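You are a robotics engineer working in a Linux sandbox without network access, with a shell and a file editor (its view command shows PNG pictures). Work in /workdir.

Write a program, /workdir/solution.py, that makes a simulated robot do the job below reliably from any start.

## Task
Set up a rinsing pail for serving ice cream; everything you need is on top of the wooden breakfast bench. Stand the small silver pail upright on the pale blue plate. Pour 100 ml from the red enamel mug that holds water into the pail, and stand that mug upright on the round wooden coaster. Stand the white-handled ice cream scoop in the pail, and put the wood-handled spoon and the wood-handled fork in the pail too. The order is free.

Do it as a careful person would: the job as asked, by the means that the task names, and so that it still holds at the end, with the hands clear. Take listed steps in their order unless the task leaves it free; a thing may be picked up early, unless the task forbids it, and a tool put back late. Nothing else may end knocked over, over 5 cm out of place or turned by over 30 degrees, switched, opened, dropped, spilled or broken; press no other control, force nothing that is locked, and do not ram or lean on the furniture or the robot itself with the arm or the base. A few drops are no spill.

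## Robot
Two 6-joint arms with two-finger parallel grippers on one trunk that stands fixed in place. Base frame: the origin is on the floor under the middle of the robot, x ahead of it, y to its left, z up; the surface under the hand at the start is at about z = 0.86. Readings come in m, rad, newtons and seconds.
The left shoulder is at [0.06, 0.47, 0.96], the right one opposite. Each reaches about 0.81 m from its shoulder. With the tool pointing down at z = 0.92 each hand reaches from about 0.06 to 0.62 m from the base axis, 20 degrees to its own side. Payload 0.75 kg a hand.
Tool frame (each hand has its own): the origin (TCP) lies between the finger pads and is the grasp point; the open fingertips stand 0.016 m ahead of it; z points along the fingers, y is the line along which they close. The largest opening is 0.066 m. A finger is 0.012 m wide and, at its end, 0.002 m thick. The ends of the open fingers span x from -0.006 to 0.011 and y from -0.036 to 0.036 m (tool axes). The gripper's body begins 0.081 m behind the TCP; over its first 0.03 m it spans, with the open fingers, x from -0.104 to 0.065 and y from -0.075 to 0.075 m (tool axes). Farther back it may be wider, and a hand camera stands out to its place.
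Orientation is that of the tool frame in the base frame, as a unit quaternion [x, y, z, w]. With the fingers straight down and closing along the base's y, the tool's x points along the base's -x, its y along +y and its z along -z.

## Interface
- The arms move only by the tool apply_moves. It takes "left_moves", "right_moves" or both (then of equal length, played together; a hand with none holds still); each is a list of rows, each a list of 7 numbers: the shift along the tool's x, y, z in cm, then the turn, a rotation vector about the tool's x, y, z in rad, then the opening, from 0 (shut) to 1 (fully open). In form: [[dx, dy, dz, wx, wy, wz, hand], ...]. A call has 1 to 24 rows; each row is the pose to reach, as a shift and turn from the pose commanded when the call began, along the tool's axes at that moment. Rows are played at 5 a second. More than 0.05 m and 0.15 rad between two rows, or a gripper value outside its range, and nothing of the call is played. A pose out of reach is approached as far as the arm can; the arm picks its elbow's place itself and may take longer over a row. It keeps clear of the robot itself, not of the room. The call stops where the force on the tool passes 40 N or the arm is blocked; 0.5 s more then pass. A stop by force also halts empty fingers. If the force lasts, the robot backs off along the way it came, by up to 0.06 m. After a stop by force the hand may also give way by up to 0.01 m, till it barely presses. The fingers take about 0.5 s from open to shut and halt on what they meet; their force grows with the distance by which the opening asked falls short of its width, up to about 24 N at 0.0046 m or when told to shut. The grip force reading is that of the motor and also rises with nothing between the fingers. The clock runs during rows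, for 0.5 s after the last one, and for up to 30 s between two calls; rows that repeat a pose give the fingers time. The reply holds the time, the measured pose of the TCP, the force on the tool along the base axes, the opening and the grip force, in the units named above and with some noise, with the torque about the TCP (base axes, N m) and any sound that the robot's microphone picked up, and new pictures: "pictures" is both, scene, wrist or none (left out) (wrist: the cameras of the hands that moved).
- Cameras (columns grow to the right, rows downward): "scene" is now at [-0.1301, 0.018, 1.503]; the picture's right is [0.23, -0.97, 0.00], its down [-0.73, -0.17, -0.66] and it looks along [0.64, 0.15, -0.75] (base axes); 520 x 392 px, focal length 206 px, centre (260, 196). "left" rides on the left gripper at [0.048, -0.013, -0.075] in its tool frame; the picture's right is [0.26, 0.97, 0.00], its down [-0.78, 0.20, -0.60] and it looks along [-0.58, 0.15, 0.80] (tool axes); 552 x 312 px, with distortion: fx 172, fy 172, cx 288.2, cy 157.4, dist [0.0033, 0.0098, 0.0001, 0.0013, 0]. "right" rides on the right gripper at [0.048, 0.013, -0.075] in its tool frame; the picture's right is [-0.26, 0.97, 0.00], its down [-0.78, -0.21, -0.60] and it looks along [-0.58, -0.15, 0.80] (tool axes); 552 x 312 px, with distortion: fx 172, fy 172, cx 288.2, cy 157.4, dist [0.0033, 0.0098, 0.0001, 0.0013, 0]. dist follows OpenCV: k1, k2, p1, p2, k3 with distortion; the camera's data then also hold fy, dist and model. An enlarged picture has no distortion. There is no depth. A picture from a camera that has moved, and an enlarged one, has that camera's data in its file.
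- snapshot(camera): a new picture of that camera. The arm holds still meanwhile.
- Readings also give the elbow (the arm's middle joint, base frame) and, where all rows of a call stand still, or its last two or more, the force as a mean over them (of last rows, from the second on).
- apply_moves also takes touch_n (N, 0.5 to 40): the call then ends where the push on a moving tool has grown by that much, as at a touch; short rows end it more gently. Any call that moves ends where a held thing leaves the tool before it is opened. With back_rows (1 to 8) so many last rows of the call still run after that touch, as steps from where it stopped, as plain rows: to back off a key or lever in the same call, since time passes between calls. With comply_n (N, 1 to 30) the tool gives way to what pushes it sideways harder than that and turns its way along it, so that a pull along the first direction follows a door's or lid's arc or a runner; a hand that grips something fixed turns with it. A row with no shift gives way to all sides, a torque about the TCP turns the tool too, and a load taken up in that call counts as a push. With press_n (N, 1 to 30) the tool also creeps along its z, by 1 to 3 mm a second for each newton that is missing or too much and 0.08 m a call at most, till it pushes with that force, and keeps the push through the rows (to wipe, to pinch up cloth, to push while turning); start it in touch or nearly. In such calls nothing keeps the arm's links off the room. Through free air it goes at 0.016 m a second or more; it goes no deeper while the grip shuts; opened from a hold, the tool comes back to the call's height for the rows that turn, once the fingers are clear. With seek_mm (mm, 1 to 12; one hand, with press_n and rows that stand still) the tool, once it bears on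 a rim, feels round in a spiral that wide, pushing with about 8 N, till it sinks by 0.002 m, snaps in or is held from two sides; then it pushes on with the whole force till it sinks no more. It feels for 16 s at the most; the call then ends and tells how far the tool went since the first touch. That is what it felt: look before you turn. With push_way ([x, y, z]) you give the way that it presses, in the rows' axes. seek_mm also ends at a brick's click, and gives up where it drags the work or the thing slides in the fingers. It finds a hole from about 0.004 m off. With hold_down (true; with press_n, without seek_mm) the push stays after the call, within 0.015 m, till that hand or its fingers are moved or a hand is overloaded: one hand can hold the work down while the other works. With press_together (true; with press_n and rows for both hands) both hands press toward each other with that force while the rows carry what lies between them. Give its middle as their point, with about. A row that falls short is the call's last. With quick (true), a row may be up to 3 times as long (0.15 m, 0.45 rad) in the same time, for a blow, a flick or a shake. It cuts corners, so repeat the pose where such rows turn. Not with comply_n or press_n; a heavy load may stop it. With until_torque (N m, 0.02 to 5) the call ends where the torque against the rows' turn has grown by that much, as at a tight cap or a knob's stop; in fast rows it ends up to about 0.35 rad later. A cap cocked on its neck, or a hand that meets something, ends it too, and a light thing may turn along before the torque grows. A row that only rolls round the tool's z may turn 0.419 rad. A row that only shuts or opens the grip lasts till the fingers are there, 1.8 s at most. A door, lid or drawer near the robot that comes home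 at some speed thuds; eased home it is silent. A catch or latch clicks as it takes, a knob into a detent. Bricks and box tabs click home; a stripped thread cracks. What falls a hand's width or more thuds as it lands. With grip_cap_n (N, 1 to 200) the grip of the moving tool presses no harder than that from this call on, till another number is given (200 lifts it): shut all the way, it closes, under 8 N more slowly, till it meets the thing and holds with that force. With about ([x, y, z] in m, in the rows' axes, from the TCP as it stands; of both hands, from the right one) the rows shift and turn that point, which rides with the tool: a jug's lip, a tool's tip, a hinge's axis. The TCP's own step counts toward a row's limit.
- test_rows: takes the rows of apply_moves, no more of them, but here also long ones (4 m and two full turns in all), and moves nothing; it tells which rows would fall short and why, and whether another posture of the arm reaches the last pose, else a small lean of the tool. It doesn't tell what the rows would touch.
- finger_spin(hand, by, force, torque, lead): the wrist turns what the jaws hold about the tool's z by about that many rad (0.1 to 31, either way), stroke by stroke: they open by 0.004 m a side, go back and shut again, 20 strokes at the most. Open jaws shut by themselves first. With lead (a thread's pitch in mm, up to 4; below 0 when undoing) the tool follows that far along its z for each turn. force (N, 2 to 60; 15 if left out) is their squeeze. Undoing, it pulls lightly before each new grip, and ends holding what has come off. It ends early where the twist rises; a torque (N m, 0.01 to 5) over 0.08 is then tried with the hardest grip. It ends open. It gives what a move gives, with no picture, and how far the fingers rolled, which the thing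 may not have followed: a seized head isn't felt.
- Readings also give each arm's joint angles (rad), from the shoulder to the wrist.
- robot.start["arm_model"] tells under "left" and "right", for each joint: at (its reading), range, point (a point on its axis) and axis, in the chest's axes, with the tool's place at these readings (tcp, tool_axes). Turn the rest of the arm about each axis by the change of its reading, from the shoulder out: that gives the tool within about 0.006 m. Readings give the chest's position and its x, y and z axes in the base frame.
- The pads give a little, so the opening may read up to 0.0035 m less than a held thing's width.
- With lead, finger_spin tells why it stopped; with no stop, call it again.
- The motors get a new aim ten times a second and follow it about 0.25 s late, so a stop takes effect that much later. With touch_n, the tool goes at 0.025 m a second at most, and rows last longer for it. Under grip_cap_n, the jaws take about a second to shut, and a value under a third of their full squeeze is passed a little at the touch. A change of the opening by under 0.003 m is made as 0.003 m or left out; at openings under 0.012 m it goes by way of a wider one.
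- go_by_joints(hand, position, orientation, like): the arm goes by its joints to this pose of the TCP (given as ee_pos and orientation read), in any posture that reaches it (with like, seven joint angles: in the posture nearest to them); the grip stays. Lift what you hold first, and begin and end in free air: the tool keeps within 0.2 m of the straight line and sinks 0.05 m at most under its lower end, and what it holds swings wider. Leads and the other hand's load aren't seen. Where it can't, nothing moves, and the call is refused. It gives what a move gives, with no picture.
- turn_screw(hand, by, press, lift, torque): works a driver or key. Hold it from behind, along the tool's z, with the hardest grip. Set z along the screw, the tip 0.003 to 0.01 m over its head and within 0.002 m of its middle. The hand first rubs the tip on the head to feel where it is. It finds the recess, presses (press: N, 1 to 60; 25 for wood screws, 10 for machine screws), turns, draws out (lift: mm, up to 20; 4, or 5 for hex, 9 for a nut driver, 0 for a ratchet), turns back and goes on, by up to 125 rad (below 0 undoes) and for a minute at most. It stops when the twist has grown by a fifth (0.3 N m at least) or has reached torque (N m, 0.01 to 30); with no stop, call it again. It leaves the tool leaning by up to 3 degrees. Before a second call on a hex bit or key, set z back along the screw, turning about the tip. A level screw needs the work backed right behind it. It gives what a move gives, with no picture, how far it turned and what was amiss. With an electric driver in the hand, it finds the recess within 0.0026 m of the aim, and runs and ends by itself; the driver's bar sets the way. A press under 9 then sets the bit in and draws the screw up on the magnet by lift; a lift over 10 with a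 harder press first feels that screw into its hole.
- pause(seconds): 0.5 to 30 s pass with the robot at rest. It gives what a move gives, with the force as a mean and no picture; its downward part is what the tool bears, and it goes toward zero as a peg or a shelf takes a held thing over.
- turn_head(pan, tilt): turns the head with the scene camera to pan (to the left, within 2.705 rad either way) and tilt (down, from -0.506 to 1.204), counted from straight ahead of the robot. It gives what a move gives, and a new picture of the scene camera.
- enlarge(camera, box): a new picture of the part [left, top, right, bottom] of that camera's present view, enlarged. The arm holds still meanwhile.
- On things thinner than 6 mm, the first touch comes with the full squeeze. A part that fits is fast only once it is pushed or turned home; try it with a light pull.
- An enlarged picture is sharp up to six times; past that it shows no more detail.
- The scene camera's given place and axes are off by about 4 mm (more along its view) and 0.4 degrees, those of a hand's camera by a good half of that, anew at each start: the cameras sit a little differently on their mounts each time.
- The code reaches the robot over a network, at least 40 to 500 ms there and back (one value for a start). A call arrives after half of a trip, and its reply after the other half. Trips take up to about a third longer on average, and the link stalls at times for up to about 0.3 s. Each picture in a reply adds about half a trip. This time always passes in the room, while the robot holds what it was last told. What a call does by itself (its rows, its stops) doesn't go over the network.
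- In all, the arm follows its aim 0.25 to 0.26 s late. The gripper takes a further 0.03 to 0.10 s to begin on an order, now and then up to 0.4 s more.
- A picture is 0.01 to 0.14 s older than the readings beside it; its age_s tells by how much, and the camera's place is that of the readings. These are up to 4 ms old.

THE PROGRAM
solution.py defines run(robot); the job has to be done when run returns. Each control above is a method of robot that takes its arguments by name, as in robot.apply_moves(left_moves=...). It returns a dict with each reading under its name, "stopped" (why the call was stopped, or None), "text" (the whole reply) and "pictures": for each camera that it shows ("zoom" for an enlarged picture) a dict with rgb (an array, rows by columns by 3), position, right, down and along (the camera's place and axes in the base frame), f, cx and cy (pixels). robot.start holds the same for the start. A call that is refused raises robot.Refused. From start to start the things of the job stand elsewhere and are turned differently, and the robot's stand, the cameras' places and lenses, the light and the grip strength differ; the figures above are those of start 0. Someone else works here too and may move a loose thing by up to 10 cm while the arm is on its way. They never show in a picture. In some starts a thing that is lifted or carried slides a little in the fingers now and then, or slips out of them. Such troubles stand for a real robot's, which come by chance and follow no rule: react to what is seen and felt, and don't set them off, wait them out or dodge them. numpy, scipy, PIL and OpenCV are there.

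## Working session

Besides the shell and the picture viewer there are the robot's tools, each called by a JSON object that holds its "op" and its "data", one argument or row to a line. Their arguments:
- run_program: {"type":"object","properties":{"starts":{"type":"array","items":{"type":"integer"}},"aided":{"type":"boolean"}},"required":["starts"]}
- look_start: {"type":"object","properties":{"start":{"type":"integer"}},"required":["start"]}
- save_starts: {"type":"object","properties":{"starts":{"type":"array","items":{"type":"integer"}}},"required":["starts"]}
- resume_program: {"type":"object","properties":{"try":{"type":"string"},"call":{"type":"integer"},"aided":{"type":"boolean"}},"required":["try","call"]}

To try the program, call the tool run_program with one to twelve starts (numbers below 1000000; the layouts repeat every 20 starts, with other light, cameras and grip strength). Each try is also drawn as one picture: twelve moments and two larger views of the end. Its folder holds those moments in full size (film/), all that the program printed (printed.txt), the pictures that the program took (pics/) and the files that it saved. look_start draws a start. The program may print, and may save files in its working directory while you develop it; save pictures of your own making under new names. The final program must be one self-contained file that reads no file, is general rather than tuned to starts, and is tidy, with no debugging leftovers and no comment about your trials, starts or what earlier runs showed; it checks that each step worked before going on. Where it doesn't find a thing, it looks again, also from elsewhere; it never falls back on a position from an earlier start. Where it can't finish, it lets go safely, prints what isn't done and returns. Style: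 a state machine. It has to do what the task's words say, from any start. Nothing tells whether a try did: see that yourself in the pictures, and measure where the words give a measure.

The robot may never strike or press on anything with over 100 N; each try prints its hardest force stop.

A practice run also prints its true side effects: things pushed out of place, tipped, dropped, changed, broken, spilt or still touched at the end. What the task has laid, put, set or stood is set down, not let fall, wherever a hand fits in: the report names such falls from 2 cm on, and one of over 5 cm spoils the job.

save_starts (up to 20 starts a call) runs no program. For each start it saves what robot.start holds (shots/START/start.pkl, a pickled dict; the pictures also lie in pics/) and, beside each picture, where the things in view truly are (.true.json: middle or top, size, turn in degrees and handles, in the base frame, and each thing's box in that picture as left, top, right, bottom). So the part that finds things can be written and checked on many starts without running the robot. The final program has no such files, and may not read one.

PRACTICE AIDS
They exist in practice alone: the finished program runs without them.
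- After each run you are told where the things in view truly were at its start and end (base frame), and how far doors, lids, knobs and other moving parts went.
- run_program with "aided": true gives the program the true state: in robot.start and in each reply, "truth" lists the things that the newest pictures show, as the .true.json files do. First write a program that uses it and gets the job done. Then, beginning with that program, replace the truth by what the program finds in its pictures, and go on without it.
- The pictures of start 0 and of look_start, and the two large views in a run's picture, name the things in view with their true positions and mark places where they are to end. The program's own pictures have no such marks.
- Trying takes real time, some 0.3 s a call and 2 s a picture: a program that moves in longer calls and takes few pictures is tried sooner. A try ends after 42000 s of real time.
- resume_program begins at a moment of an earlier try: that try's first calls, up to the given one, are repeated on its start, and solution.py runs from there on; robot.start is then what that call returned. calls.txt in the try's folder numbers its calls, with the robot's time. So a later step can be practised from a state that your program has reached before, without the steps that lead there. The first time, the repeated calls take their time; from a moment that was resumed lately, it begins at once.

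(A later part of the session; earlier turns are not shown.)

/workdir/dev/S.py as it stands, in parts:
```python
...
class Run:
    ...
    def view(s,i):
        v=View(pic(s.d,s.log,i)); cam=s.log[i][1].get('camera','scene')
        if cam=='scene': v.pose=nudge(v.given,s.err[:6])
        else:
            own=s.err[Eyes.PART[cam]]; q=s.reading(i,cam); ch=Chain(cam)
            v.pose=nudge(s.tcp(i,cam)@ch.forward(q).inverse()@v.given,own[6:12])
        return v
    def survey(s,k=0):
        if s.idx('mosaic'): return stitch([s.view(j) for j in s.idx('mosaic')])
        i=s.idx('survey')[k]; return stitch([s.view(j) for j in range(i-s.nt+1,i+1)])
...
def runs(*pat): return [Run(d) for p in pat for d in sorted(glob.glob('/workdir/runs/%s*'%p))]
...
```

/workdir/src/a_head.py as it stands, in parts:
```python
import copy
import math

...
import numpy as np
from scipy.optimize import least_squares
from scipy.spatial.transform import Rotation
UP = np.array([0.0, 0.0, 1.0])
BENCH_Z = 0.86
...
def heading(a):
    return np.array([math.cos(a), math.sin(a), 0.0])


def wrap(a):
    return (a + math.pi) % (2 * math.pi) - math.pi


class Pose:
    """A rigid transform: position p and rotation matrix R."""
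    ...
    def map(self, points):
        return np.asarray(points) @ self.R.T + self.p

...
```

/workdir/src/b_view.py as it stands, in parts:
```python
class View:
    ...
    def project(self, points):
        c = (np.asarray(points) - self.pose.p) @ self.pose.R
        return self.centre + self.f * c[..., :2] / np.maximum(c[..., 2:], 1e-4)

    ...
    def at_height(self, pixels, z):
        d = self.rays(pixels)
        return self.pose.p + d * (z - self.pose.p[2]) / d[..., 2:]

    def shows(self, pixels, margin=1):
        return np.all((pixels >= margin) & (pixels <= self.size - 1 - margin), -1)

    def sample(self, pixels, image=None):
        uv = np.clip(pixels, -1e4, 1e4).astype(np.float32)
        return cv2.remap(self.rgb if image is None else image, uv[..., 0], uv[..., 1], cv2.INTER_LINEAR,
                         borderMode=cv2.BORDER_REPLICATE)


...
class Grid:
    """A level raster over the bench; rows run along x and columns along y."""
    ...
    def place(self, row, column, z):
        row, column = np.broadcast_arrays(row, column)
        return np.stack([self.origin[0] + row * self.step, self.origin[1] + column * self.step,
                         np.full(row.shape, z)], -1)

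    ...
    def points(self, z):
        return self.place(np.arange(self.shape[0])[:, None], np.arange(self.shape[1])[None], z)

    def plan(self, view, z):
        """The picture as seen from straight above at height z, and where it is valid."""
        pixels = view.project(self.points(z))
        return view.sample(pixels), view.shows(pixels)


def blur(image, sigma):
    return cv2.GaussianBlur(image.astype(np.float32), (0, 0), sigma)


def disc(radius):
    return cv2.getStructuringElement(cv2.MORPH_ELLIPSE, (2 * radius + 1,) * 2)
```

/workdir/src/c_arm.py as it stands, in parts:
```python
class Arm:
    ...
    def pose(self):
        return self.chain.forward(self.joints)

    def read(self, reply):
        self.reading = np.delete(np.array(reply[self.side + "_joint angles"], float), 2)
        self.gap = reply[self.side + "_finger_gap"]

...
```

View /tmp/a.png

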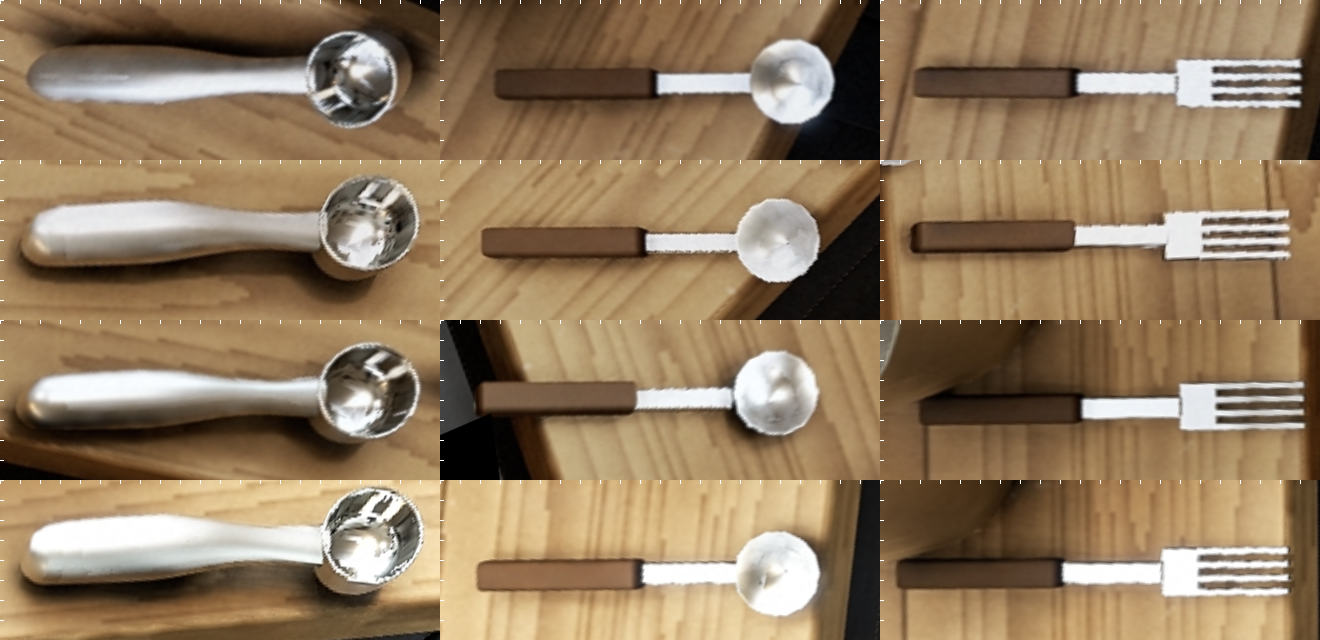

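```bash
cd /workdir; cat > src/e_find.py <<'E'


def ramp(value, zero, one):
    return np.clip((value - zero) / (one - zero), 0, 1).astype(np.float32)


class Colours:
    """How much each pixel of a view looks like each material, judged against the bench's wood."""

    def __init__(self, view):
        red, green, blue = np.moveaxis(blur(view.rgb, 0.6) + 4, -1, 0)
        wood = (red > 70) & (red > 1.25 * blue) & (green > 1.1 * blue) & (green > 0.6 * red) & (red < 2.8 * blue)
        if wood.sum() < 200:
            wood = red > 0
        coolness = np.log(blue / red)
        coolness = 1 - coolness / min(-0.3, np.median(coolness[wood]))
        self.light = green / np.median(green[wood])
        self.grey = ramp(coolness, 0.35, 0.7) * ramp(self.light, 0.06, 0.1)
        self.pale = self.grey * ramp(self.light, 0.35, 0.7)
        self.red = ramp(green / red, 0.58, 0.45) * ramp((green - blue) / red, 0.3, 0.2)
        self.brown = ramp(self.light, 0.85, 0.58) * ramp(coolness, 0.65, 0.4) * ramp(green / red, 0.42, 0.52)
        self.wood = (ramp(np.abs(coolness), 0.75, 0.5) * ramp(self.light, 0.45, 0.6) * ramp(green / red, 0.55, 0.62)
                     * ramp(green / red, 1.02, 0.98))


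@functools.lru_cache(maxsize=4)
def colours(view):
    return Colours(view)


def ring(radius, count=48, z=0.0):
    a = np.linspace(0, 2 * math.pi, count, endpoint=False)
    return np.c_[radius * np.cos(a), radius * np.sin(a), np.full(count, z)]


def look_up(view, image, points):
    """The values of an image of a view at points in space; 0 outside the picture."""
    pixels = view.project(points)
    flat = pixels.reshape(-1, 2)
    values = map_coordinates(image, flat.T[::-1], order=1, mode="constant", prefilter=False)
    return values.reshape(pixels.shape[:-1])


def ring_candidates(view, z, radius, area, count=8, step=0.002):
    """Middles of the level circles at height z along which the picture's edges run best."""
    grid = Grid(area[0] - radius, area[1] + radius, area[2] - radius, area[3] + radius, step)
    rgb, valid = grid.plan(view, z)
    shade = np.log(blur(rgb, 0.6) + 15)
    slope = cv2.Sobel(shade, -1, 0, 1) / 8 + 1j * cv2.Sobel(shade, -1, 1, 0) / 8
    edges = valid * (slope ** 2).sum(-1) / ((np.abs(slope) ** 2).sum(-1) + 0.1 ** 2)
    n = int(radius / step) + 4
    offset = np.arange(-n, n + 1)[:, None] + 1j * np.arange(-n, n + 1) + 1e-9
    band = np.exp(-0.5 * (np.abs(offset) - radius / step) ** 2)
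    kernel = band / band.sum() * (offset / np.abs(offset)) ** 2
    score = sum(cv2.filter2D(part(edges).astype(np.float32), -1, part(kernel), borderType=cv2.BORDER_CONSTANT)
                for part in (np.real, np.imag))
    rows, columns = np.nonzero((score == cv2.dilate(score, disc(4))) & (score > 0.12))
    best = np.argsort(-score[rows, columns])[:count]
    return grid.place(rows[best], columns[best], z)


def fit_ring(view, middle, radius, slack=0.005):
    """Refines a level circle on the edges near it. Gives its middle and the share of it that is seen."""
    shade = np.log(blur(view.rgb, 0.7) + 15)
    outward, steps = ring(1.0, 72), np.linspace(-slack, slack, 21)
    for _ in range(3):
        pixels = view.project(middle + outward[:, None] * (radius + steps)[:, None])
        edge = np.linalg.norm(np.gradient(view.sample(pixels, shade), 1000 * steps, axis=1), axis=-1) * view.shows(pixels)
        found = steps[(edge * np.exp(-0.5 * (steps / slack) ** 2)).argmax(1)]
        clear = edge.max(1) > 0.07
        fit = least_squares(lambda x: (outward[:, :2] @ x[:2] + x[2] - 1000 * found) * clear, np.zeros(3), loss="cauchy")
        middle = middle + np.r_[fit.x[:2], 0] / 1000
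    return middle, np.mean(clear & (np.abs(found) < 0.003))


class Round:
    """A round thing: its size, and where its foot was last seen."""

    def __init__(self, name, radius, foot_radius, height, likeness):
        self.name, self.radius, self.foot_radius, self.height = name, radius, foot_radius, height
        self.likeness, self.pose = likeness, None

    @property
    def middle(self):
        return self.pose.map(UP * self.height / 2)

    @property
    def top(self):
        return self.pose.map(UP * self.height)

    def radius_at(self, z):
        return self.foot_radius + (self.radius - self.foot_radius) * z / self.height

    def find(self, view, area, ground):
        """The pose of the thing standing upright on what ground(point) gives, or None."""
        best, choice = 0.3, None
        for top in ring_candidates(view, BENCH_Z + self.height + 0.003, self.radius, area):
            pixel = view.project(top)
            top = view.at_height(pixel, ground(top) + self.height)
            if self.likeness(view, top) > 0.2:
                top, seen = fit_ring(view, top, self.radius)
                score = self.likeness(view, top) * seen
                if score > best:
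                    best, choice = score, Pose(top - UP * self.height, np.eye(3))
        return choice


def rings(top, *radii):
    return top + np.concatenate([ring(r) for r in radii])


def like_plate(view, top):
    c = colours(view)
    inside, outside = (look_up(view, c.pale * ramp(c.light, 0.8, 1.0), rings(top, r)) for r in (0.093, 0.107))
    return ramp(np.mean(inside * (1 - outside)), 0.15, 0.45)


def like_pail(view, top):
    c, inside = colours(view), rings(top, 0.02, 0.035, 0.045, 0.055)
    light = look_up(view, c.light, inside)
    return (ramp(look_up(view, c.grey, inside).mean(), 0.3, 0.55) * ramp(np.mean(light < 0.62), 0.08, 0.25)
            * ramp(light.std(), 0.04, 0.08))


def like_mug(view, top):
    c = colours(view)
    front = math.atan2(*(view.pose.p - top)[1::-1])
    wall = np.array([top + 0.036 * heading(front + a) - UP * z for a in np.linspace(-1.1, 1.1, 9) for z in (0.015, 0.035, 0.055)])
    band = look_up(view, c.red, rings(top, 0.035)).mean()
    return ramp(look_up(view, c.red, wall).mean(), 0.3, 0.7) * ramp(band, 0.6, 0.35)


def like_coaster(view, top):
    c = colours(view)
    face = rings(top, 0.01, 0.02, 0.028, 0.035)
    light, bark = look_up(view, c.light, face), look_up(view, c.light, rings(top, 0.043))
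    even = np.mean(np.abs(light / np.median(light) - 1) < 0.08)
    return (ramp(even, 0.5, 0.85) * ramp(np.median(bark) / np.median(light), 0.85, 0.7)
            * ramp(np.median(light), 0.8, 1.0) * ramp(look_up(view, c.grey, face).mean(), 1.0, 0.8))


class Utensil:
    """A long thing. Its pose has the origin at the handle's end and x toward the working end."""

    def __init__(self, name, stations, widths, thickness, wooden, holds):
        self.name, self.stations, self.widths = name, np.array(stations), np.array(widths)
        self.length, self.thickness, self.wooden, self.holds = stations[-1], thickness, wooden, holds
        self.pose = None
        along = np.arange(0.003, self.length - 0.002, 0.006)
        half = self.half_width(along)
        self.handle = along < wooden
        self.inner = np.stack([np.c_[along, k * half, 0 * along] for k in (-0.6, 0, 0.6)])
        self.flanks = np.stack([np.c_[along, k * (half + 0.003 + 0.2 * thickness), 0 * along] for k in (-1, 1)])
        self.ends = np.array([[-0.004, 0, 0], [self.length + 0.004 + 0.2 * thickness, 0, 0]])

    @property
    def middle(self):
        return self.pose.map([self.length / 2, 0, 0])

    def half_width(self, along):
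        return np.interp(along, self.stations, self.widths) / 2

    def score(self, view, origins, turns):
        """How well handle and working half each match the picture, for many poses at once."""
        c = colours(view)
        inner, flanks, ends = (np.einsum("nij,...j->n...i", turns, p) + origins.reshape((-1,) + (1,) * (p.ndim - 1) + (3,))
                               for p in (self.inner, self.flanks, self.ends))
        first = c.brown if self.wooden else c.pale
        contrast = np.concatenate([look_up(view, image, inner[:, :, part]).mean(1) - 0.8 * look_up(view, image, flanks[:, :, part]).mean(1)
                                   for image, part in ((first, self.handle), (c.pale, ~self.handle))], 1)
        thirds = np.stack([part.mean(1) for part in np.array_split(contrast, 3, axis=1)])
        beyond = look_up(view, first, ends[:, 0]) + look_up(view, c.pale, ends[:, 1])
        return 0.7 * thirds.mean(0) + 0.3 * thirds.min(0) - 0.04 * beyond

    def match(self, view, area):
        """The best match of the thing lying flat in an area: its score and pose."""
        z, anchor = BENCH_Z + 0.55 * self.thickness, 0.045
        grid = Grid(*area, 0.004)
        c = colours(view)
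        mask = look_up(view, c.brown if self.wooden else c.pale, grid.points(z))
        seeds = (mask > 0.5) & (blur(mask, 1) - blur(mask, 5) > 0.2)
        seeds &= np.add(*np.indices(seeds.shape)) % 2 == 0
        places = grid.place(*np.nonzero(seeds), z)
        angles = np.radians(np.arange(0, 360, 3))
        way = np.c_[np.cos(angles), np.sin(angles), 0 * angles]
        rough = sum(look_up(view, c.brown if s < self.wooden else c.pale, places[:, None] + (s - anchor) * way)
                    for s in np.linspace(0.01, self.length - 0.01, 10))
        if not rough.size:
            return 0.0, None
        i, j = np.unravel_index(np.argsort(-rough, axis=None)[:3000], rough.shape)
        poses = np.c_[(places[i] + (self.length / 2 - anchor) * way[j])[:, :2], angles[j]]
        random = np.random.default_rng(0)
        for spread in (4, 3, 2, 1, 0.5, 0):
            turns = Rotation.from_euler("z", poses[:, 2:]).as_matrix()
            origins = np.c_[poses[:, :2], np.full(len(poses), z)] - turns[:, :, 0] * self.length / 2
            scores = self.score(view, origins, turns)
            order = np.argsort(-scores)[:10]
            poses = np.r_[poses[order], np.repeat(poses[order], 25, 0) + random.normal(size=(25 * len(order), 3)) * spread * np.array([0.001, 0.001, 0.012])]
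        return scores[order[0]], Pose(origins[order[0]] - UP * 0.05 * self.thickness, turns[order[0]])


def make_things():
    return (Round("plate", 0.1, 0.1, 0.013, like_plate),
            Round("coaster", 0.0415, 0.046, 0.009, like_coaster),
            Round("pail", 0.066, 0.051, 0.1, like_pail),
            Round("mug", 0.0345, 0.036, 0.0745, like_mug),
            Utensil("scoop", [0, 0.01, 0.06, 0.11, 0.142, 0.15, 0.166, 0.182, 0.19],
                    [0.012, 0.022, 0.026, 0.016, 0.016, 0.036, 0.048, 0.036, 0.012], 0.026, 0.0, (0.04, 0.05)),
            Utensil("spoon", [0, 0.078, 0.08, 0.128, 0.135, 0.1485, 0.162, 0.169],
                    [0.014, 0.014, 0.009, 0.009, 0.031, 0.041, 0.031, 0.01], 0.008, 0.079, (0.02, 0.035)),
            Utensil("fork", [0, 0.079, 0.081, 0.129, 0.131, 0.19],
                    [0.014, 0.014, 0.009, 0.009, 0.024, 0.024], 0.008, 0.08, (0.025, 0.04)))
E
sed -i 's/^import math$/import functools\nimport math/; s/^from scipy.optimize/from scipy.ndimage import map_coordinates\nfrom scipy.optimize/' src/a_head.py
cat > dev/tfind.py <<'E'
exec(open('/workdir/dev/S.py').read())
AREA=(0.15,0.62,-0.6,0.8)
for r in runs(*sys.argv[1:]):
    v=r.survey(); line=r.name; t=time.time()
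    for th in make_things():
        o=r.T[th.name]; c=np.array(o['centre'])
        if th.name=='mug': c=c-0.0195*heading(np.radians(o['yaw']))
        if isinstance(th,Round):
            th.pose=th.find(v,AREA,lambda p:BENCH_Z)
            sc=sorted([(float(th.likeness(v,p)*s),np.linalg.norm((p-c)[:2])<0.02) for p,s in (fit_ring(v,v.at_height(v.project(p),BENCH_Z+th.height),th.radius) for p in ring_candidates(v,BENCH_Z+th.height+0.003,th.radius,AREA))])
            ex='%.2f/%.2f'%(max([s for s,k in sc if k]+[0]),max([s for s,k in sc if not k]+[0]))
        else:
            s,th.pose=th.match(v,AREA); ex='%.2f %3.0fd'%(s,np.degrees(wrap(math.atan2(*th.pose.R[1::-1,0])-np.radians(o['yaw']+(0 if th.name=='scoop' else 90)))))
        line+=' | %s %s %s'%(th.name[:3],'NONE' if th.pose is None else '%3.0f %3.0f'%tuple((th.middle-c)[:2]*1000),ex)
    print(line,'%.1fs'%(time.time()-t))
E
python3 dev/tfind.py 003 004 005
```

```text
003_start1 | pla  -3  -1 1.00/0.00 | coa  -8  -5 0.93/0.18 | pai   0   1 0.83/0.00 | mug  -6   0 1.00/0.00 | sco  -2   2 0.97   2d | spo   3  -0 0.79  -0d | for   4  -2 0.69   0d 1.9s
004_start2 | pla   6  -4 0.99/0.00 | coa   9   1 0.85/0.00 | pai   7  -6 0.92/0.58 | mug   7  -0 1.00/0.00 | sco   5   2 0.94  -3d | spo   3  -6 0.87   1d | for   5  -6 0.65  -3d 1.8s
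004_start3 | pla  -1   4 1.00/0.00 | coa  -0   3 0.88/0.00 | pai   1   5 0.83/0.00 | mug  -3   4 0.94/0.10 | sco   1   4 0.96   0d | spo  -4   6 0.72   4d | for  -0   7 0.73  -1d 1.8s
004_start4 | pla  -9  -1 1.00/0.00 | coa  -9  -8 0.96/0.00 | pai -10   2 0.99/0.00 | mug  -8  -7 1.00/0.00 | sco  -6  -4 0.89   1d | spo -10   4 0.79  -5d | for  -6   6 0.60  -2d 1.8s
005_start0 | pla  -4   0 1.00/0.00 | coa  -6  -2 0.90/0.00 | pai  -3   0 0.86/0.00 | mug  -5   2 0.97/0.00 | sco  -1   1 0.93  -0d | spo  44 -138 0.85  16d | for  -3   1 0.88  -1d 1.8s
005_start5 | pla   2  -3 1.00/0.00 | coa   2  -5 0.90/0.00 | pai   3  -3 0.75/0.39 | mug   1  -2 1.00/0.16 | sco   6   0 0.93   1d | spo   0  -4 0.93  -1d | for  -3  -3 0.93  -2d 1.8s
005_start6 | pla  -4  -5 1.00/0.00 | coa   2  -5 0.96/0.00 | pai  -6  -4 0.88/0.00 | mug  -3  -5 0.93/0.00 | sco   4  -2 0.85   2d | spo  -7  -2 0.68  -4d | for  -5  -4 0.65  -3d 1.8s
005_start7 | pla   0   1 1.00/0.00 | coa  -3  -1 0.85/0.00 | pai   3   2 0.85/0.00 | mug  -1  -1 0.99/0.00 | sco  -0   4 0.99   0d | spo   3  -2 0.82   2d | for   1  -1 0.66  -0d 1.8s
005_start8 | pla  -5  -3 1.00/0.00 | coa  -4  -2 0.97/0.00 | pai  -3  -3 0.71/0.32 | mug  -6  -2 1.00/0.12 | sco  -3  -0 0.94  -4d | spo  -4  -2 0.84   1d | for  -5  -3 0.67  -2d 1.7s
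005_start9 | pla   1   0 1.00/0.00 | coa  -0  -2 0.83/0.00 | pai   2   1 0.96/0.00 | mug  -1  -1 0.97/0.00 | sco   3   3 0.94   1d | spo   3  -0 0.77   0d | for   2   3 0.81  -1d 1.8s
```

```bash
cd /workdir && ls -R src exp dev && cat dev/mk.sh && cat src/a_head.py src/b_view.py
```

```text
dev:
L.py
S.py
cal.pkl
cal1.py
cal2.py
cal3.py
cal4.py
mk.sh
reg.py
tfind.py
tools_show.py

exp:
common.py
e1.py
e2.py
e3.py
setup.py
simple.py

src:
a_head.py
b_view.py
c_arm.py
d_eyes.py
e_find.py
#!/bin/bash
# usage: mk.sh files...  -> solution.py
cd /workdir; cat "$@" > solution.py; python3 -m py_compile solution.py
import copy
import functools
import math

import cv2
import numpy as np
from scipy.ndimage import map_coordinates
from scipy.optimize import least_squares
from scipy.spatial.transform import Rotation

UP = np.array([0.0, 0.0, 1.0])
BENCH_Z = 0.86


def unit(v):
    v = np.asarray(v, float)
    return v / np.linalg.norm(v)


def rot(vector):
    return cv2.Rodrigues(np.asarray(vector, float))[0]


def rotvec(matrix):
    return Rotation.from_matrix(matrix).as_rotvec()


def rot_y(a):
    c, s = math.cos(a), math.sin(a)
    return np.array([[c, 0, s], [0, 1, 0], [-s, 0, c]])


def rot_z(a):
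    c, s = math.cos(a), math.sin(a)
    return np.array([[c, -s, 0], [s, c, 0], [0, 0, 1]])


def heading(a):
    return np.array([math.cos(a), math.sin(a), 0.0])


def wrap(a):
    return (a + math.pi) % (2 * math.pi) - math.pi


class Pose:
    """A rigid transform: position p and rotation matrix R."""

    def __init__(self, p, R):
        self.p, self.R = np.array(p, float), np.array(R, float)

    def __matmul__(self, other):
        return Pose(self.p + self.R @ other.p, self.R @ other.R)

    def inverse(self):
        return Pose(-self.R.T @ self.p, self.R.T)

    def map(self, points):
        return np.asarray(points) @ self.R.T + self.p

    def shifted(self, by):
        return Pose(self.p + by, self.R)

    def turned(self, R, about):
        return Pose(about + R @ (self.p - about), R @ self.R)

    def toward(self, other, share):
        turn = rotvec(self.R.T @ other.R)
        return Pose(self.p + share * (other.p - self.p), self.R @ rot(share * turn))

    def gap(self, other):
        return np.linalg.norm(other.p - self.p), np.linalg.norm(rotvec(self.R.T @ other.R))


class Chain:
    """Closed-form kinematics of one six-joint arm."""

    UPPER, FORE, HAND, CRANK = 0.3058, 0.300, 0.200, 0.196
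    LOW = np.array([-3.054, -1.815, 0.035, -3.054, -1.833, -3.054])
    HIGH = np.array([3.054, 1.222, 3.107, 3.054, 2.199, 3.054])

    def __init__(self, side, mount_error=np.zeros(6)):
        s = -1.0 if side == "left" else 1.0
        self.shoulder = np.array([0.06, -0.47 * s, 0.96]) + mount_error[:3]
        self.mount = rot(mount_error[3:])
        self.mirror = np.array([s, 1, 1, s, 1, s])

    def forward(self, joints):
        q = joints * self.mirror
        waist = self.mount @ rot_z(q[0])
        fore = waist @ rot_y(q[1] + q[2])
        R = fore @ rot_z(q[3]) @ rot_y(q[4]) @ rot_z(q[5])
        elbow = self.shoulder + self.UPPER * (waist @ rot_y(q[1] + self.CRANK))[:, 2]
        return Pose(elbow + self.FORE * fore[:, 2] + self.HAND * R[:, 2], R)

    def inverse(self, pose):
        w = (pose.p - self.HAND * pose.R[:, 2] - self.shoulder) @ self.mount
        bend = (w @ w - self.UPPER ** 2 - self.FORE ** 2) / (2 * self.UPPER * self.FORE)
        if abs(bend) > 1:
            return None
        bend = math.acos(bend)
        upper = math.atan2(math.hypot(w[0], w[1]), w[2]) - math.atan2(
            self.FORE * math.sin(bend), self.UPPER + self.FORE * math.cos(bend))
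        waist = math.atan2(w[1], w[0])
        M = (self.mount @ rot_z(waist) @ rot_y(upper + bend)).T @ pose.R
        q = [waist, upper - self.CRANK, bend + self.CRANK, math.atan2(M[1, 2], M[0, 2]),
             math.acos(min(1.0, max(-1.0, M[2, 2]))), math.atan2(M[2, 1], -M[2, 0])]
        return np.array(q) * self.mirror

    def room(self, joints):
        """How far, in rad, a posture is from joint ends, the stretched arm and the straight wrist."""
        if joints is None:
            return -1.0
        return min((joints - self.LOW).min() - 0.03, (self.HIGH - joints).min() - 0.03,
                   joints[2] - self.CRANK - 0.15, joints[4] - 0.12)


class Setback(Exception):
    """A step did not go as planned."""


class View:
    """One picture with its camera model."""

    def __init__(self, picture):
        self.rgb = np.ascontiguousarray(picture["rgb"], np.uint8)
        u, _, vt = np.linalg.svd(np.array([picture["right"], picture["down"], picture["along"]], float).T)
        self.pose = self.given = Pose(picture["position"], u @ vt)
        self.f = float(picture["f"])
        self.centre = np.array([picture["cx"], picture["cy"]], float) - 0.5
        self.size = np.array(self.rgb.shape[1::-1])
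        if picture.get("dist") is not None:
            K = np.array([[self.f, 0, self.centre[0]], [0, self.f, self.centre[1]], [0, 0, 1]])
            self.rgb = cv2.undistort(self.rgb, K, np.asarray(picture["dist"], float))

    def project(self, points):
        c = (np.asarray(points) - self.pose.p) @ self.pose.R
        return self.centre + self.f * c[..., :2] / np.maximum(c[..., 2:], 1e-4)

    def rays(self, pixels):
        xy = (np.asarray(pixels, float) - self.centre) / self.f
        return np.concatenate([xy, np.ones(xy.shape[:-1] + (1,))], -1) @ self.pose.R.T

    def at_height(self, pixels, z):
        d = self.rays(pixels)
        return self.pose.p + d * (z - self.pose.p[2]) / d[..., 2:]

    def shows(self, pixels, margin=1):
        return np.all((pixels >= margin) & (pixels <= self.size - 1 - margin), -1)

    def sample(self, pixels, image=None):
        uv = np.clip(pixels, -1e4, 1e4).astype(np.float32)
        return cv2.remap(self.rgb if image is None else image, uv[..., 0], uv[..., 1], cv2.INTER_LINEAR,
                         borderMode=cv2.BORDER_REPLICATE)


def stitch(views):
    """Joins enlarged pictures taken from one camera pose; the middle of each counts most."""
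    whole = copy.copy(views[0])
    corners = np.concatenate([whole.f / view.f * ([(0, 0), view.size] - view.centre) for view in views])
    whole.centre, whole.size = -corners.min(0), np.ptp(corners, axis=0).astype(int)
    offsets = np.stack(np.meshgrid(*map(np.arange, whole.size)), -1) - whole.centre
    total, weights = 0.0, 1e-6
    for view in views:
        pixels = view.centre + offsets * view.f / whole.f
        weight = np.maximum(np.minimum(pixels, view.size - 1 - pixels).min(-1, keepdims=True), 0)
        total, weights = total + weight * view.sample(pixels), weights + weight
    whole.rgb = np.rint(total / weights).astype(np.uint8)
    return whole


class Grid:
    """A level raster over the bench; rows run along x and columns along y."""

    def __init__(self, x0, x1, y0, y1, step):
        self.origin, self.step = np.array([x0, y0]), step
        self.shape = (int(round((x1 - x0) / step)), int(round((y1 - y0) / step)))

    def place(self, row, column, z):
        row, column = np.broadcast_arrays(row, column)
        return np.stack([self.origin[0] + row * self.step, self.origin[1] + column * self.step,
                         np.full(row.shape, z)], -1)

    def cell(self, point):
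        return (np.asarray(point)[..., :2] - self.origin) / self.step

    def points(self, z):
        return self.place(np.arange(self.shape[0])[:, None], np.arange(self.shape[1])[None], z)

    def plan(self, view, z):
        """The picture as seen from straight above at height z, and where it is valid."""
        pixels = view.project(self.points(z))
        return view.sample(pixels), view.shows(pixels)


def blur(image, sigma):
    return cv2.GaussianBlur(image.astype(np.float32), (0, 0), sigma)


def disc(radius):
    return cv2.getStructuringElement(cv2.MORPH_ELLIPSE, (2 * radius + 1,) * 2)
```

```bash
cd /workdir && cat src/c_arm.py src/d_eyes.py
```

```text
class Arm:
    """Moves one arm in true coordinates, making up for its joints' offsets and play."""

    PARK = np.array([-1.35, -0.17, 1.28, 0.0, 2.03, 0.0])
    LEAD_RISING = np.array([0.003, -0.002, 0.0, 0.004, 0.004, 0.004])
    LEAD_FALLING = np.array([-0.003, -0.022, -0.014, -0.004, -0.004, -0.004])
    MAX_GAP = 0.066

    def __init__(self, robot, side):
        self.robot, self.side = robot, side
        self.chain = self.nominal = Chain(side)
        self.offsets, self.lead, self.trim = np.zeros(6), np.zeros(6), np.zeros(6)
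        self.read(robot.start)
        self.command = self.nominal.forward(self.reading)
        self.opening = min(1.0, self.gap / self.MAX_GAP)

    @property
    def joints(self):
        return self.reading + self.offsets

    @property
    def pose(self):
        return self.chain.forward(self.joints)

    def read(self, reply):
        self.reading = np.delete(np.array(reply[self.side + "_joint angles"], float), 2)
        self.gap = reply[self.side + "_finger_gap"]

    def wait(self, seconds):
        self.read(self.robot.pause(seconds=seconds))

    def solve(self, pose):
        joints = self.chain.inverse(pose)
        if self.chain.room(joints) < -0.02:
            raise Setback("a pose is out of the %s arm's reach" % self.side)
        return joints

    def jump(self, joints):
        """Lets the robot go to a posture by itself, which also fixes the commanded pose anew."""
        target = self.nominal.forward(joints - self.offsets)
        reply = self.robot.go_by_joints(
            hand=self.side, position=target.p.tolist(), like=np.insert(joints, 2, 0.0).tolist(),
            orientation=Rotation.from_matrix(target.R).as_quat().tolist())
        self.read(reply)
        self.lead, self.trim = np.zeros(6), np.zeros(6)
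        self.command = self.nominal.forward(self.reading) if reply["stopped"] else target
        if reply["stopped"]:
            raise Setback(reply["stopped"])

    def play(self, poses, **options):
        """Plays one call of commanded poses. True if it ended at an expected touch."""
        back = self.command.inverse()
        steps = [back @ pose for pose in poses]
        rows = [np.r_[100 * step.p, rotvec(step.R), self.opening].tolist() for step in steps]
        reply = self.robot.apply_moves(**{self.side + "_moves": rows}, **options)
        self.read(reply)
        if not reply["stopped"] and "as far as the arm can" not in reply["text"]:
            self.command = poses[-1]
            return False
        measured = self.nominal.forward(self.reading)
        if "on the row's line" in reply["text"]:
            way = [a.toward(b, t) for a, b in zip([self.command] + poses, poses) for t in np.linspace(0, 1, 9)]
            self.command = min(way, key=lambda pose: np.dot(pose.gap(measured), (1.0, 0.1)))
        else:
            self.command = measured
        if "as much as was asked" in reply["text"]:
            return True
        raise Setback(reply["stopped"] or "the %s arm fell short" % self.side)

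    def follow(self, curve, speed=0.16, turn=0.52, **options):
        """Follows curve(t), true joints for t from 0 to 1, easing in and out. True at a touch."""
        times = np.linspace(0, 1, 41)
        poses = [self.chain.forward(curve(t)) for t in times]
        gaps = np.array([a.gap(b) for a, b in zip(poses, poses[1:])])
        rows = np.r_[0, np.cumsum(5 * (gaps / (speed, turn)).max(1) + 1e-6)]
        calls = math.ceil(rows[-1] / 21)
        count = math.ceil(rows[-1] / calls) + 2
        pace = np.minimum(np.minimum(np.arange(1, count + 1), np.arange(count, 0, -1)), 3)
        last = curve(0.0)
        for call in range(calls):
            commands = []
            for t in np.interp((call + np.cumsum(pace) / pace.sum()) / calls * rows[-1], rows, times):
                joints = curve(t)
                self.lead = np.clip(self.lead + np.clip(4 * (joints - last), -0.012, 0.012),
                                    self.LEAD_FALLING, self.LEAD_RISING)
                self.trim = self.trim * math.exp(-np.abs(joints - last).max() / 0.5)
                commands.append(self.nominal.forward(joints - self.offsets + self.lead + self.trim))
                last = joints
            if self.play(commands, **options):
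                return True
        return False

    def line(self, target, **options):
        start = self.pose
        return self.follow(lambda t: self.solve(start.toward(target, t)), **options)

    def swing(self, joints, **options):
        start = self.joints
        return self.follow(lambda t: start + t * (joints - start), **options)

    def settle(self, target, within=0.003):
        """Works off what the soft joints have left of the way to a pose in free air."""
        for _ in range(3):
            shift, turn = self.pose.gap(target)
            if shift < within and turn < 8 * within:
                return
            self.trim = np.clip(self.trim + 0.7 * (self.solve(target) - self.joints), -0.05, 0.05)
            self.line(target)

    def touch(self, target, force=4.0, speed=0.015):
        """Goes toward a pose till something stops the tool twice at the same place. True if so."""
        for attempt in range(6):
            before = self.pose
            if not self.line(target, speed=speed, turn=0.2, touch_n=force):
                return False
            if attempt and before.gap(self.pose)[0] < 0.001:
                break
        return True

    def grip(self, gap, rows=1, **options):
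        self.opening = min(1.0, gap / self.MAX_GAP)
        self.play([self.command] * rows, **options)


def wood_grain(rgb, valid):
    """The bench's grain with even contrast, and where there is wood to show it."""
    red, green, blue = np.moveaxis(blur(rgb, 1.0), -1, 0)
    wood = valid & (red > 70) & (red > 1.15 * blue) & (green > blue) & (green > 0.5 * red)
    wood = cv2.erode(wood.astype(np.uint8), disc(3)).astype(np.float32)
    shade = np.log(rgb[..., 1:].mean(-1) + 10) * wood
    fine, coarse = (blur(shade, s) / (blur(wood, s) + 1e-4) for s in (1.0, 3.5))
    detail = (fine - coarse) * wood
    return (detail / np.sqrt(blur(detail ** 2, 6) + 0.004 ** 2)).astype(np.float32), wood


def match_patches(reference, grain, wood, reach, half=18):
    """Cells of one grain picture and the cells of the reference that look the same."""
    pairs, edge = [], half + reach
    for r in range(edge, grain.shape[0] - edge, 14):
        for c in range(edge, grain.shape[1] - edge, 14):
            patch = np.s_[r - half:r + half + 1, c - half:c + half + 1]
            if wood[patch].mean() < 0.75:
                continue
            s = cv2.matchTemplate(reference[r - edge:r + edge + 1, c - edge:c + edge + 1], grain[patch], cv2.TM_CCORR)
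            i, j = np.unravel_index(s.argmax(), s.shape)
            if s[i, j] > 0.3 * grain[patch].size and 0 < i < 2 * reach and 0 < j < 2 * reach:
                pairs.append((r, c, r + i - reach + vertex(*s[i - 1:i + 2, j]),
                              c + j - reach + vertex(*s[i, j - 1:j + 2])))
    return np.array(pairs).reshape(-1, 4).T


def vertex(before, peak, after):
    """Where the parabola through three evenly spaced values has its top."""
    return 0.5 * (after - before) / np.maximum(2 * peak - before - after, 1e-9)


def on_bench(camera, rays):
    d = rays @ camera.R.T
    return (camera.p + d * (BENCH_Z - camera.p[2]) / d[:, 2:])[:, :2]


def nudge(pose, error):
    return pose @ Pose(error[:3], rot(error[3:]))


class Eyes:
    """Takes pictures, and calibrates cameras and joints by the wood grain that all cameras see."""

    HEAD = (0.2, 0.9)
    POSTURES = np.array([[-0.15, -0.05, 1.55, -0.45, 1.95, -1.25], [0.95, -0.8, 2.35, -0.9, 1.35, -1.0],
                         [1.0, 0.35, 1.15, -0.75, 1.95, -1.95], [0.7, 0.1, 1.6, 0.95, 0.9, 1.3],
                         [-0.15, -0.05, 1.5, 0.15, 2.0, 0.85]])
    SCENE_SPREAD = [0.004, 0.004, 0.01, 0.005, 0.005, 0.005]
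    JOINT_SPREAD = [0.012, 0.005, 0.008, 0.035, 0.022, 0.045]
    HAND_SPREAD = [0.002, 0.002, 0.003, 0.003, 0.003, 0.003]
    MOUNT_SPREAD = [0.002, 0.002, 0.001, 0.005, 0.005, 0.001]
    SPREAD = np.array(SCENE_SPREAD + 2 * (JOINT_SPREAD + HAND_SPREAD + MOUNT_SPREAD))
    PART = {"left": slice(6, 24), "right": slice(24, 42)}

    def __init__(self, robot, arms):
        self.robot, self.arms = robot, arms
        self.errors = np.zeros(len(self.SPREAD))
        self.ties, self.bench, self.frame = [], None, None
        self.random = np.random.default_rng(0)

    def scene_view(self, picture):
        view = View(picture)
        view.pose = nudge(view.given, self.errors[:6])
        return view

    def hand_camera(self, arm, reading, given, errors):
        offsets, camera, mount = errors[self.PART[arm.side]].reshape(3, 6)
        tool = Chain(arm.side, mount).forward(reading + offsets)
        return nudge(tool @ arm.nominal.forward(reading).inverse() @ given, camera)

    def hand_view(self, arm):
        arm.wait(0.5)
        view = View(self.robot.snapshot(camera=arm.side)["pictures"][arm.side])
        view.pose = self.hand_camera(arm, arm.reading, view.given, self.errors)
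        return view

    def turn_head(self, pan, tilt):
        self.frame = self.scene_view(self.robot.turn_head(pan=pan, tilt=tilt)["pictures"]["scene"])

    def close_up(self, point, focal):
        """An enlarged scene picture with that focal length, centred on a point."""
        half = self.frame.size / 2 * self.frame.f / focal
        middle = np.clip(self.frame.project(point), half, self.frame.size - half)
        box = np.r_[middle - half, middle + half].tolist()
        return self.scene_view(self.robot.enlarge(camera="scene", box=box)["pictures"]["zoom"])

    def survey(self):
        """One wide, sharp picture of the bench as far as the arms reach."""
        return stitch([self.close_up([0.385, y, BENCH_Z], 760) for y in (0.6, 0.22, -0.1, -0.4)])

    def tie_points(self, view, tcp):
        """Rays of a hand picture and the places on the surveyed bench that they show."""
        ahead = view.at_height(view.project(tcp), BENCH_Z) - tcp
        x, y = tcp[:2] + 0.7 * np.clip(ahead[:2], -0.1, 0.1)
        grid = Grid(x - 0.17, x + 0.17, y - 0.2, y + 0.2, 0.001)
        reference = wood_grain(*grid.plan(self.bench, BENCH_Z))[0]
        first, error, spread = view.pose, np.zeros(6), np.repeat([0.012, 0.06], 3)

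        def moved(e):
            return first.turned(rot(e[3:]), tcp).shifted(e[:3])

        def miss(e):
            return (on_bench(moved(e), rays) - places[:, :2]) / (0.0006, 0.0012)

        for reach in (36, 8, 3):
            r, c, true_r, true_c = match_patches(reference, *wood_grain(*grid.plan(view, BENCH_Z)), reach)
            if len(r) < 25:
                return None
            rays = (grid.place(r, c, BENCH_Z) - view.pose.p) @ view.pose.R
            places = grid.place(true_r, true_c, BENCH_Z)
            if not error.any():
                now = miss(error)
                slope = np.stack([(miss(1e-5 * e) - now) / 1e-5 for e in np.eye(6)], -1)
                guesses = []
                for trio in self.random.integers(len(r), size=(400, 3)):
                    J = slope[trio].reshape(-1, 6)
                    guesses.append(-np.linalg.solve(J.T @ J + np.diag(4 / spread ** 2), J.T @ now[trio].ravel()))
                error = max(guesses, key=lambda e: np.exp(-(miss(e) ** 2).sum(1) / 18).sum())
            error = least_squares(lambda e: np.r_[miss(e).ravel(), e / spread], error, loss="cauchy",
                                  f_scale=1.5, x_scale=spread).x
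            view.pose = moved(error)
        good = np.flatnonzero(np.linalg.norm(miss(error), axis=1) < 2)
        if len(good) < max(35, 0.85 * len(rays)):
            return None
        good = self.random.permutation(good)[:40]
        return rays[good], places[good]

    def calibrate(self, arm):
        """Adds what a hand's camera sees now to the calibration. False if it saw too little wood."""
        view = self.hand_view(arm)
        points = self.tie_points(view, arm.pose.p)
        if points is None:
            return False
        scene = self.bench
        self.ties.append((arm, arm.reading, view.given, points[0], scene.given, (points[1] - scene.pose.p) @ scene.pose.R))

        def misses(errors):
            parts = [on_bench(self.hand_camera(a, reading, hand, errors), hand_rays)
                     - on_bench(nudge(head, errors[:6]), head_rays)
                     for a, reading, hand, hand_rays, head, head_rays in self.ties]
            return np.r_[np.concatenate(parts).ravel() / 0.0012, errors / self.SPREAD]

        self.errors = least_squares(misses, self.errors, x_scale=self.SPREAD, loss="soft_l1", f_scale=3, max_nfev=12).x
        for each in self.arms:
            each.offsets, _, mount = self.errors[self.PART[each.side]].reshape(3, 6)
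            each.chain = Chain(each.side, mount)
        scene.pose = nudge(scene.given, self.errors[:6])
        return True
```

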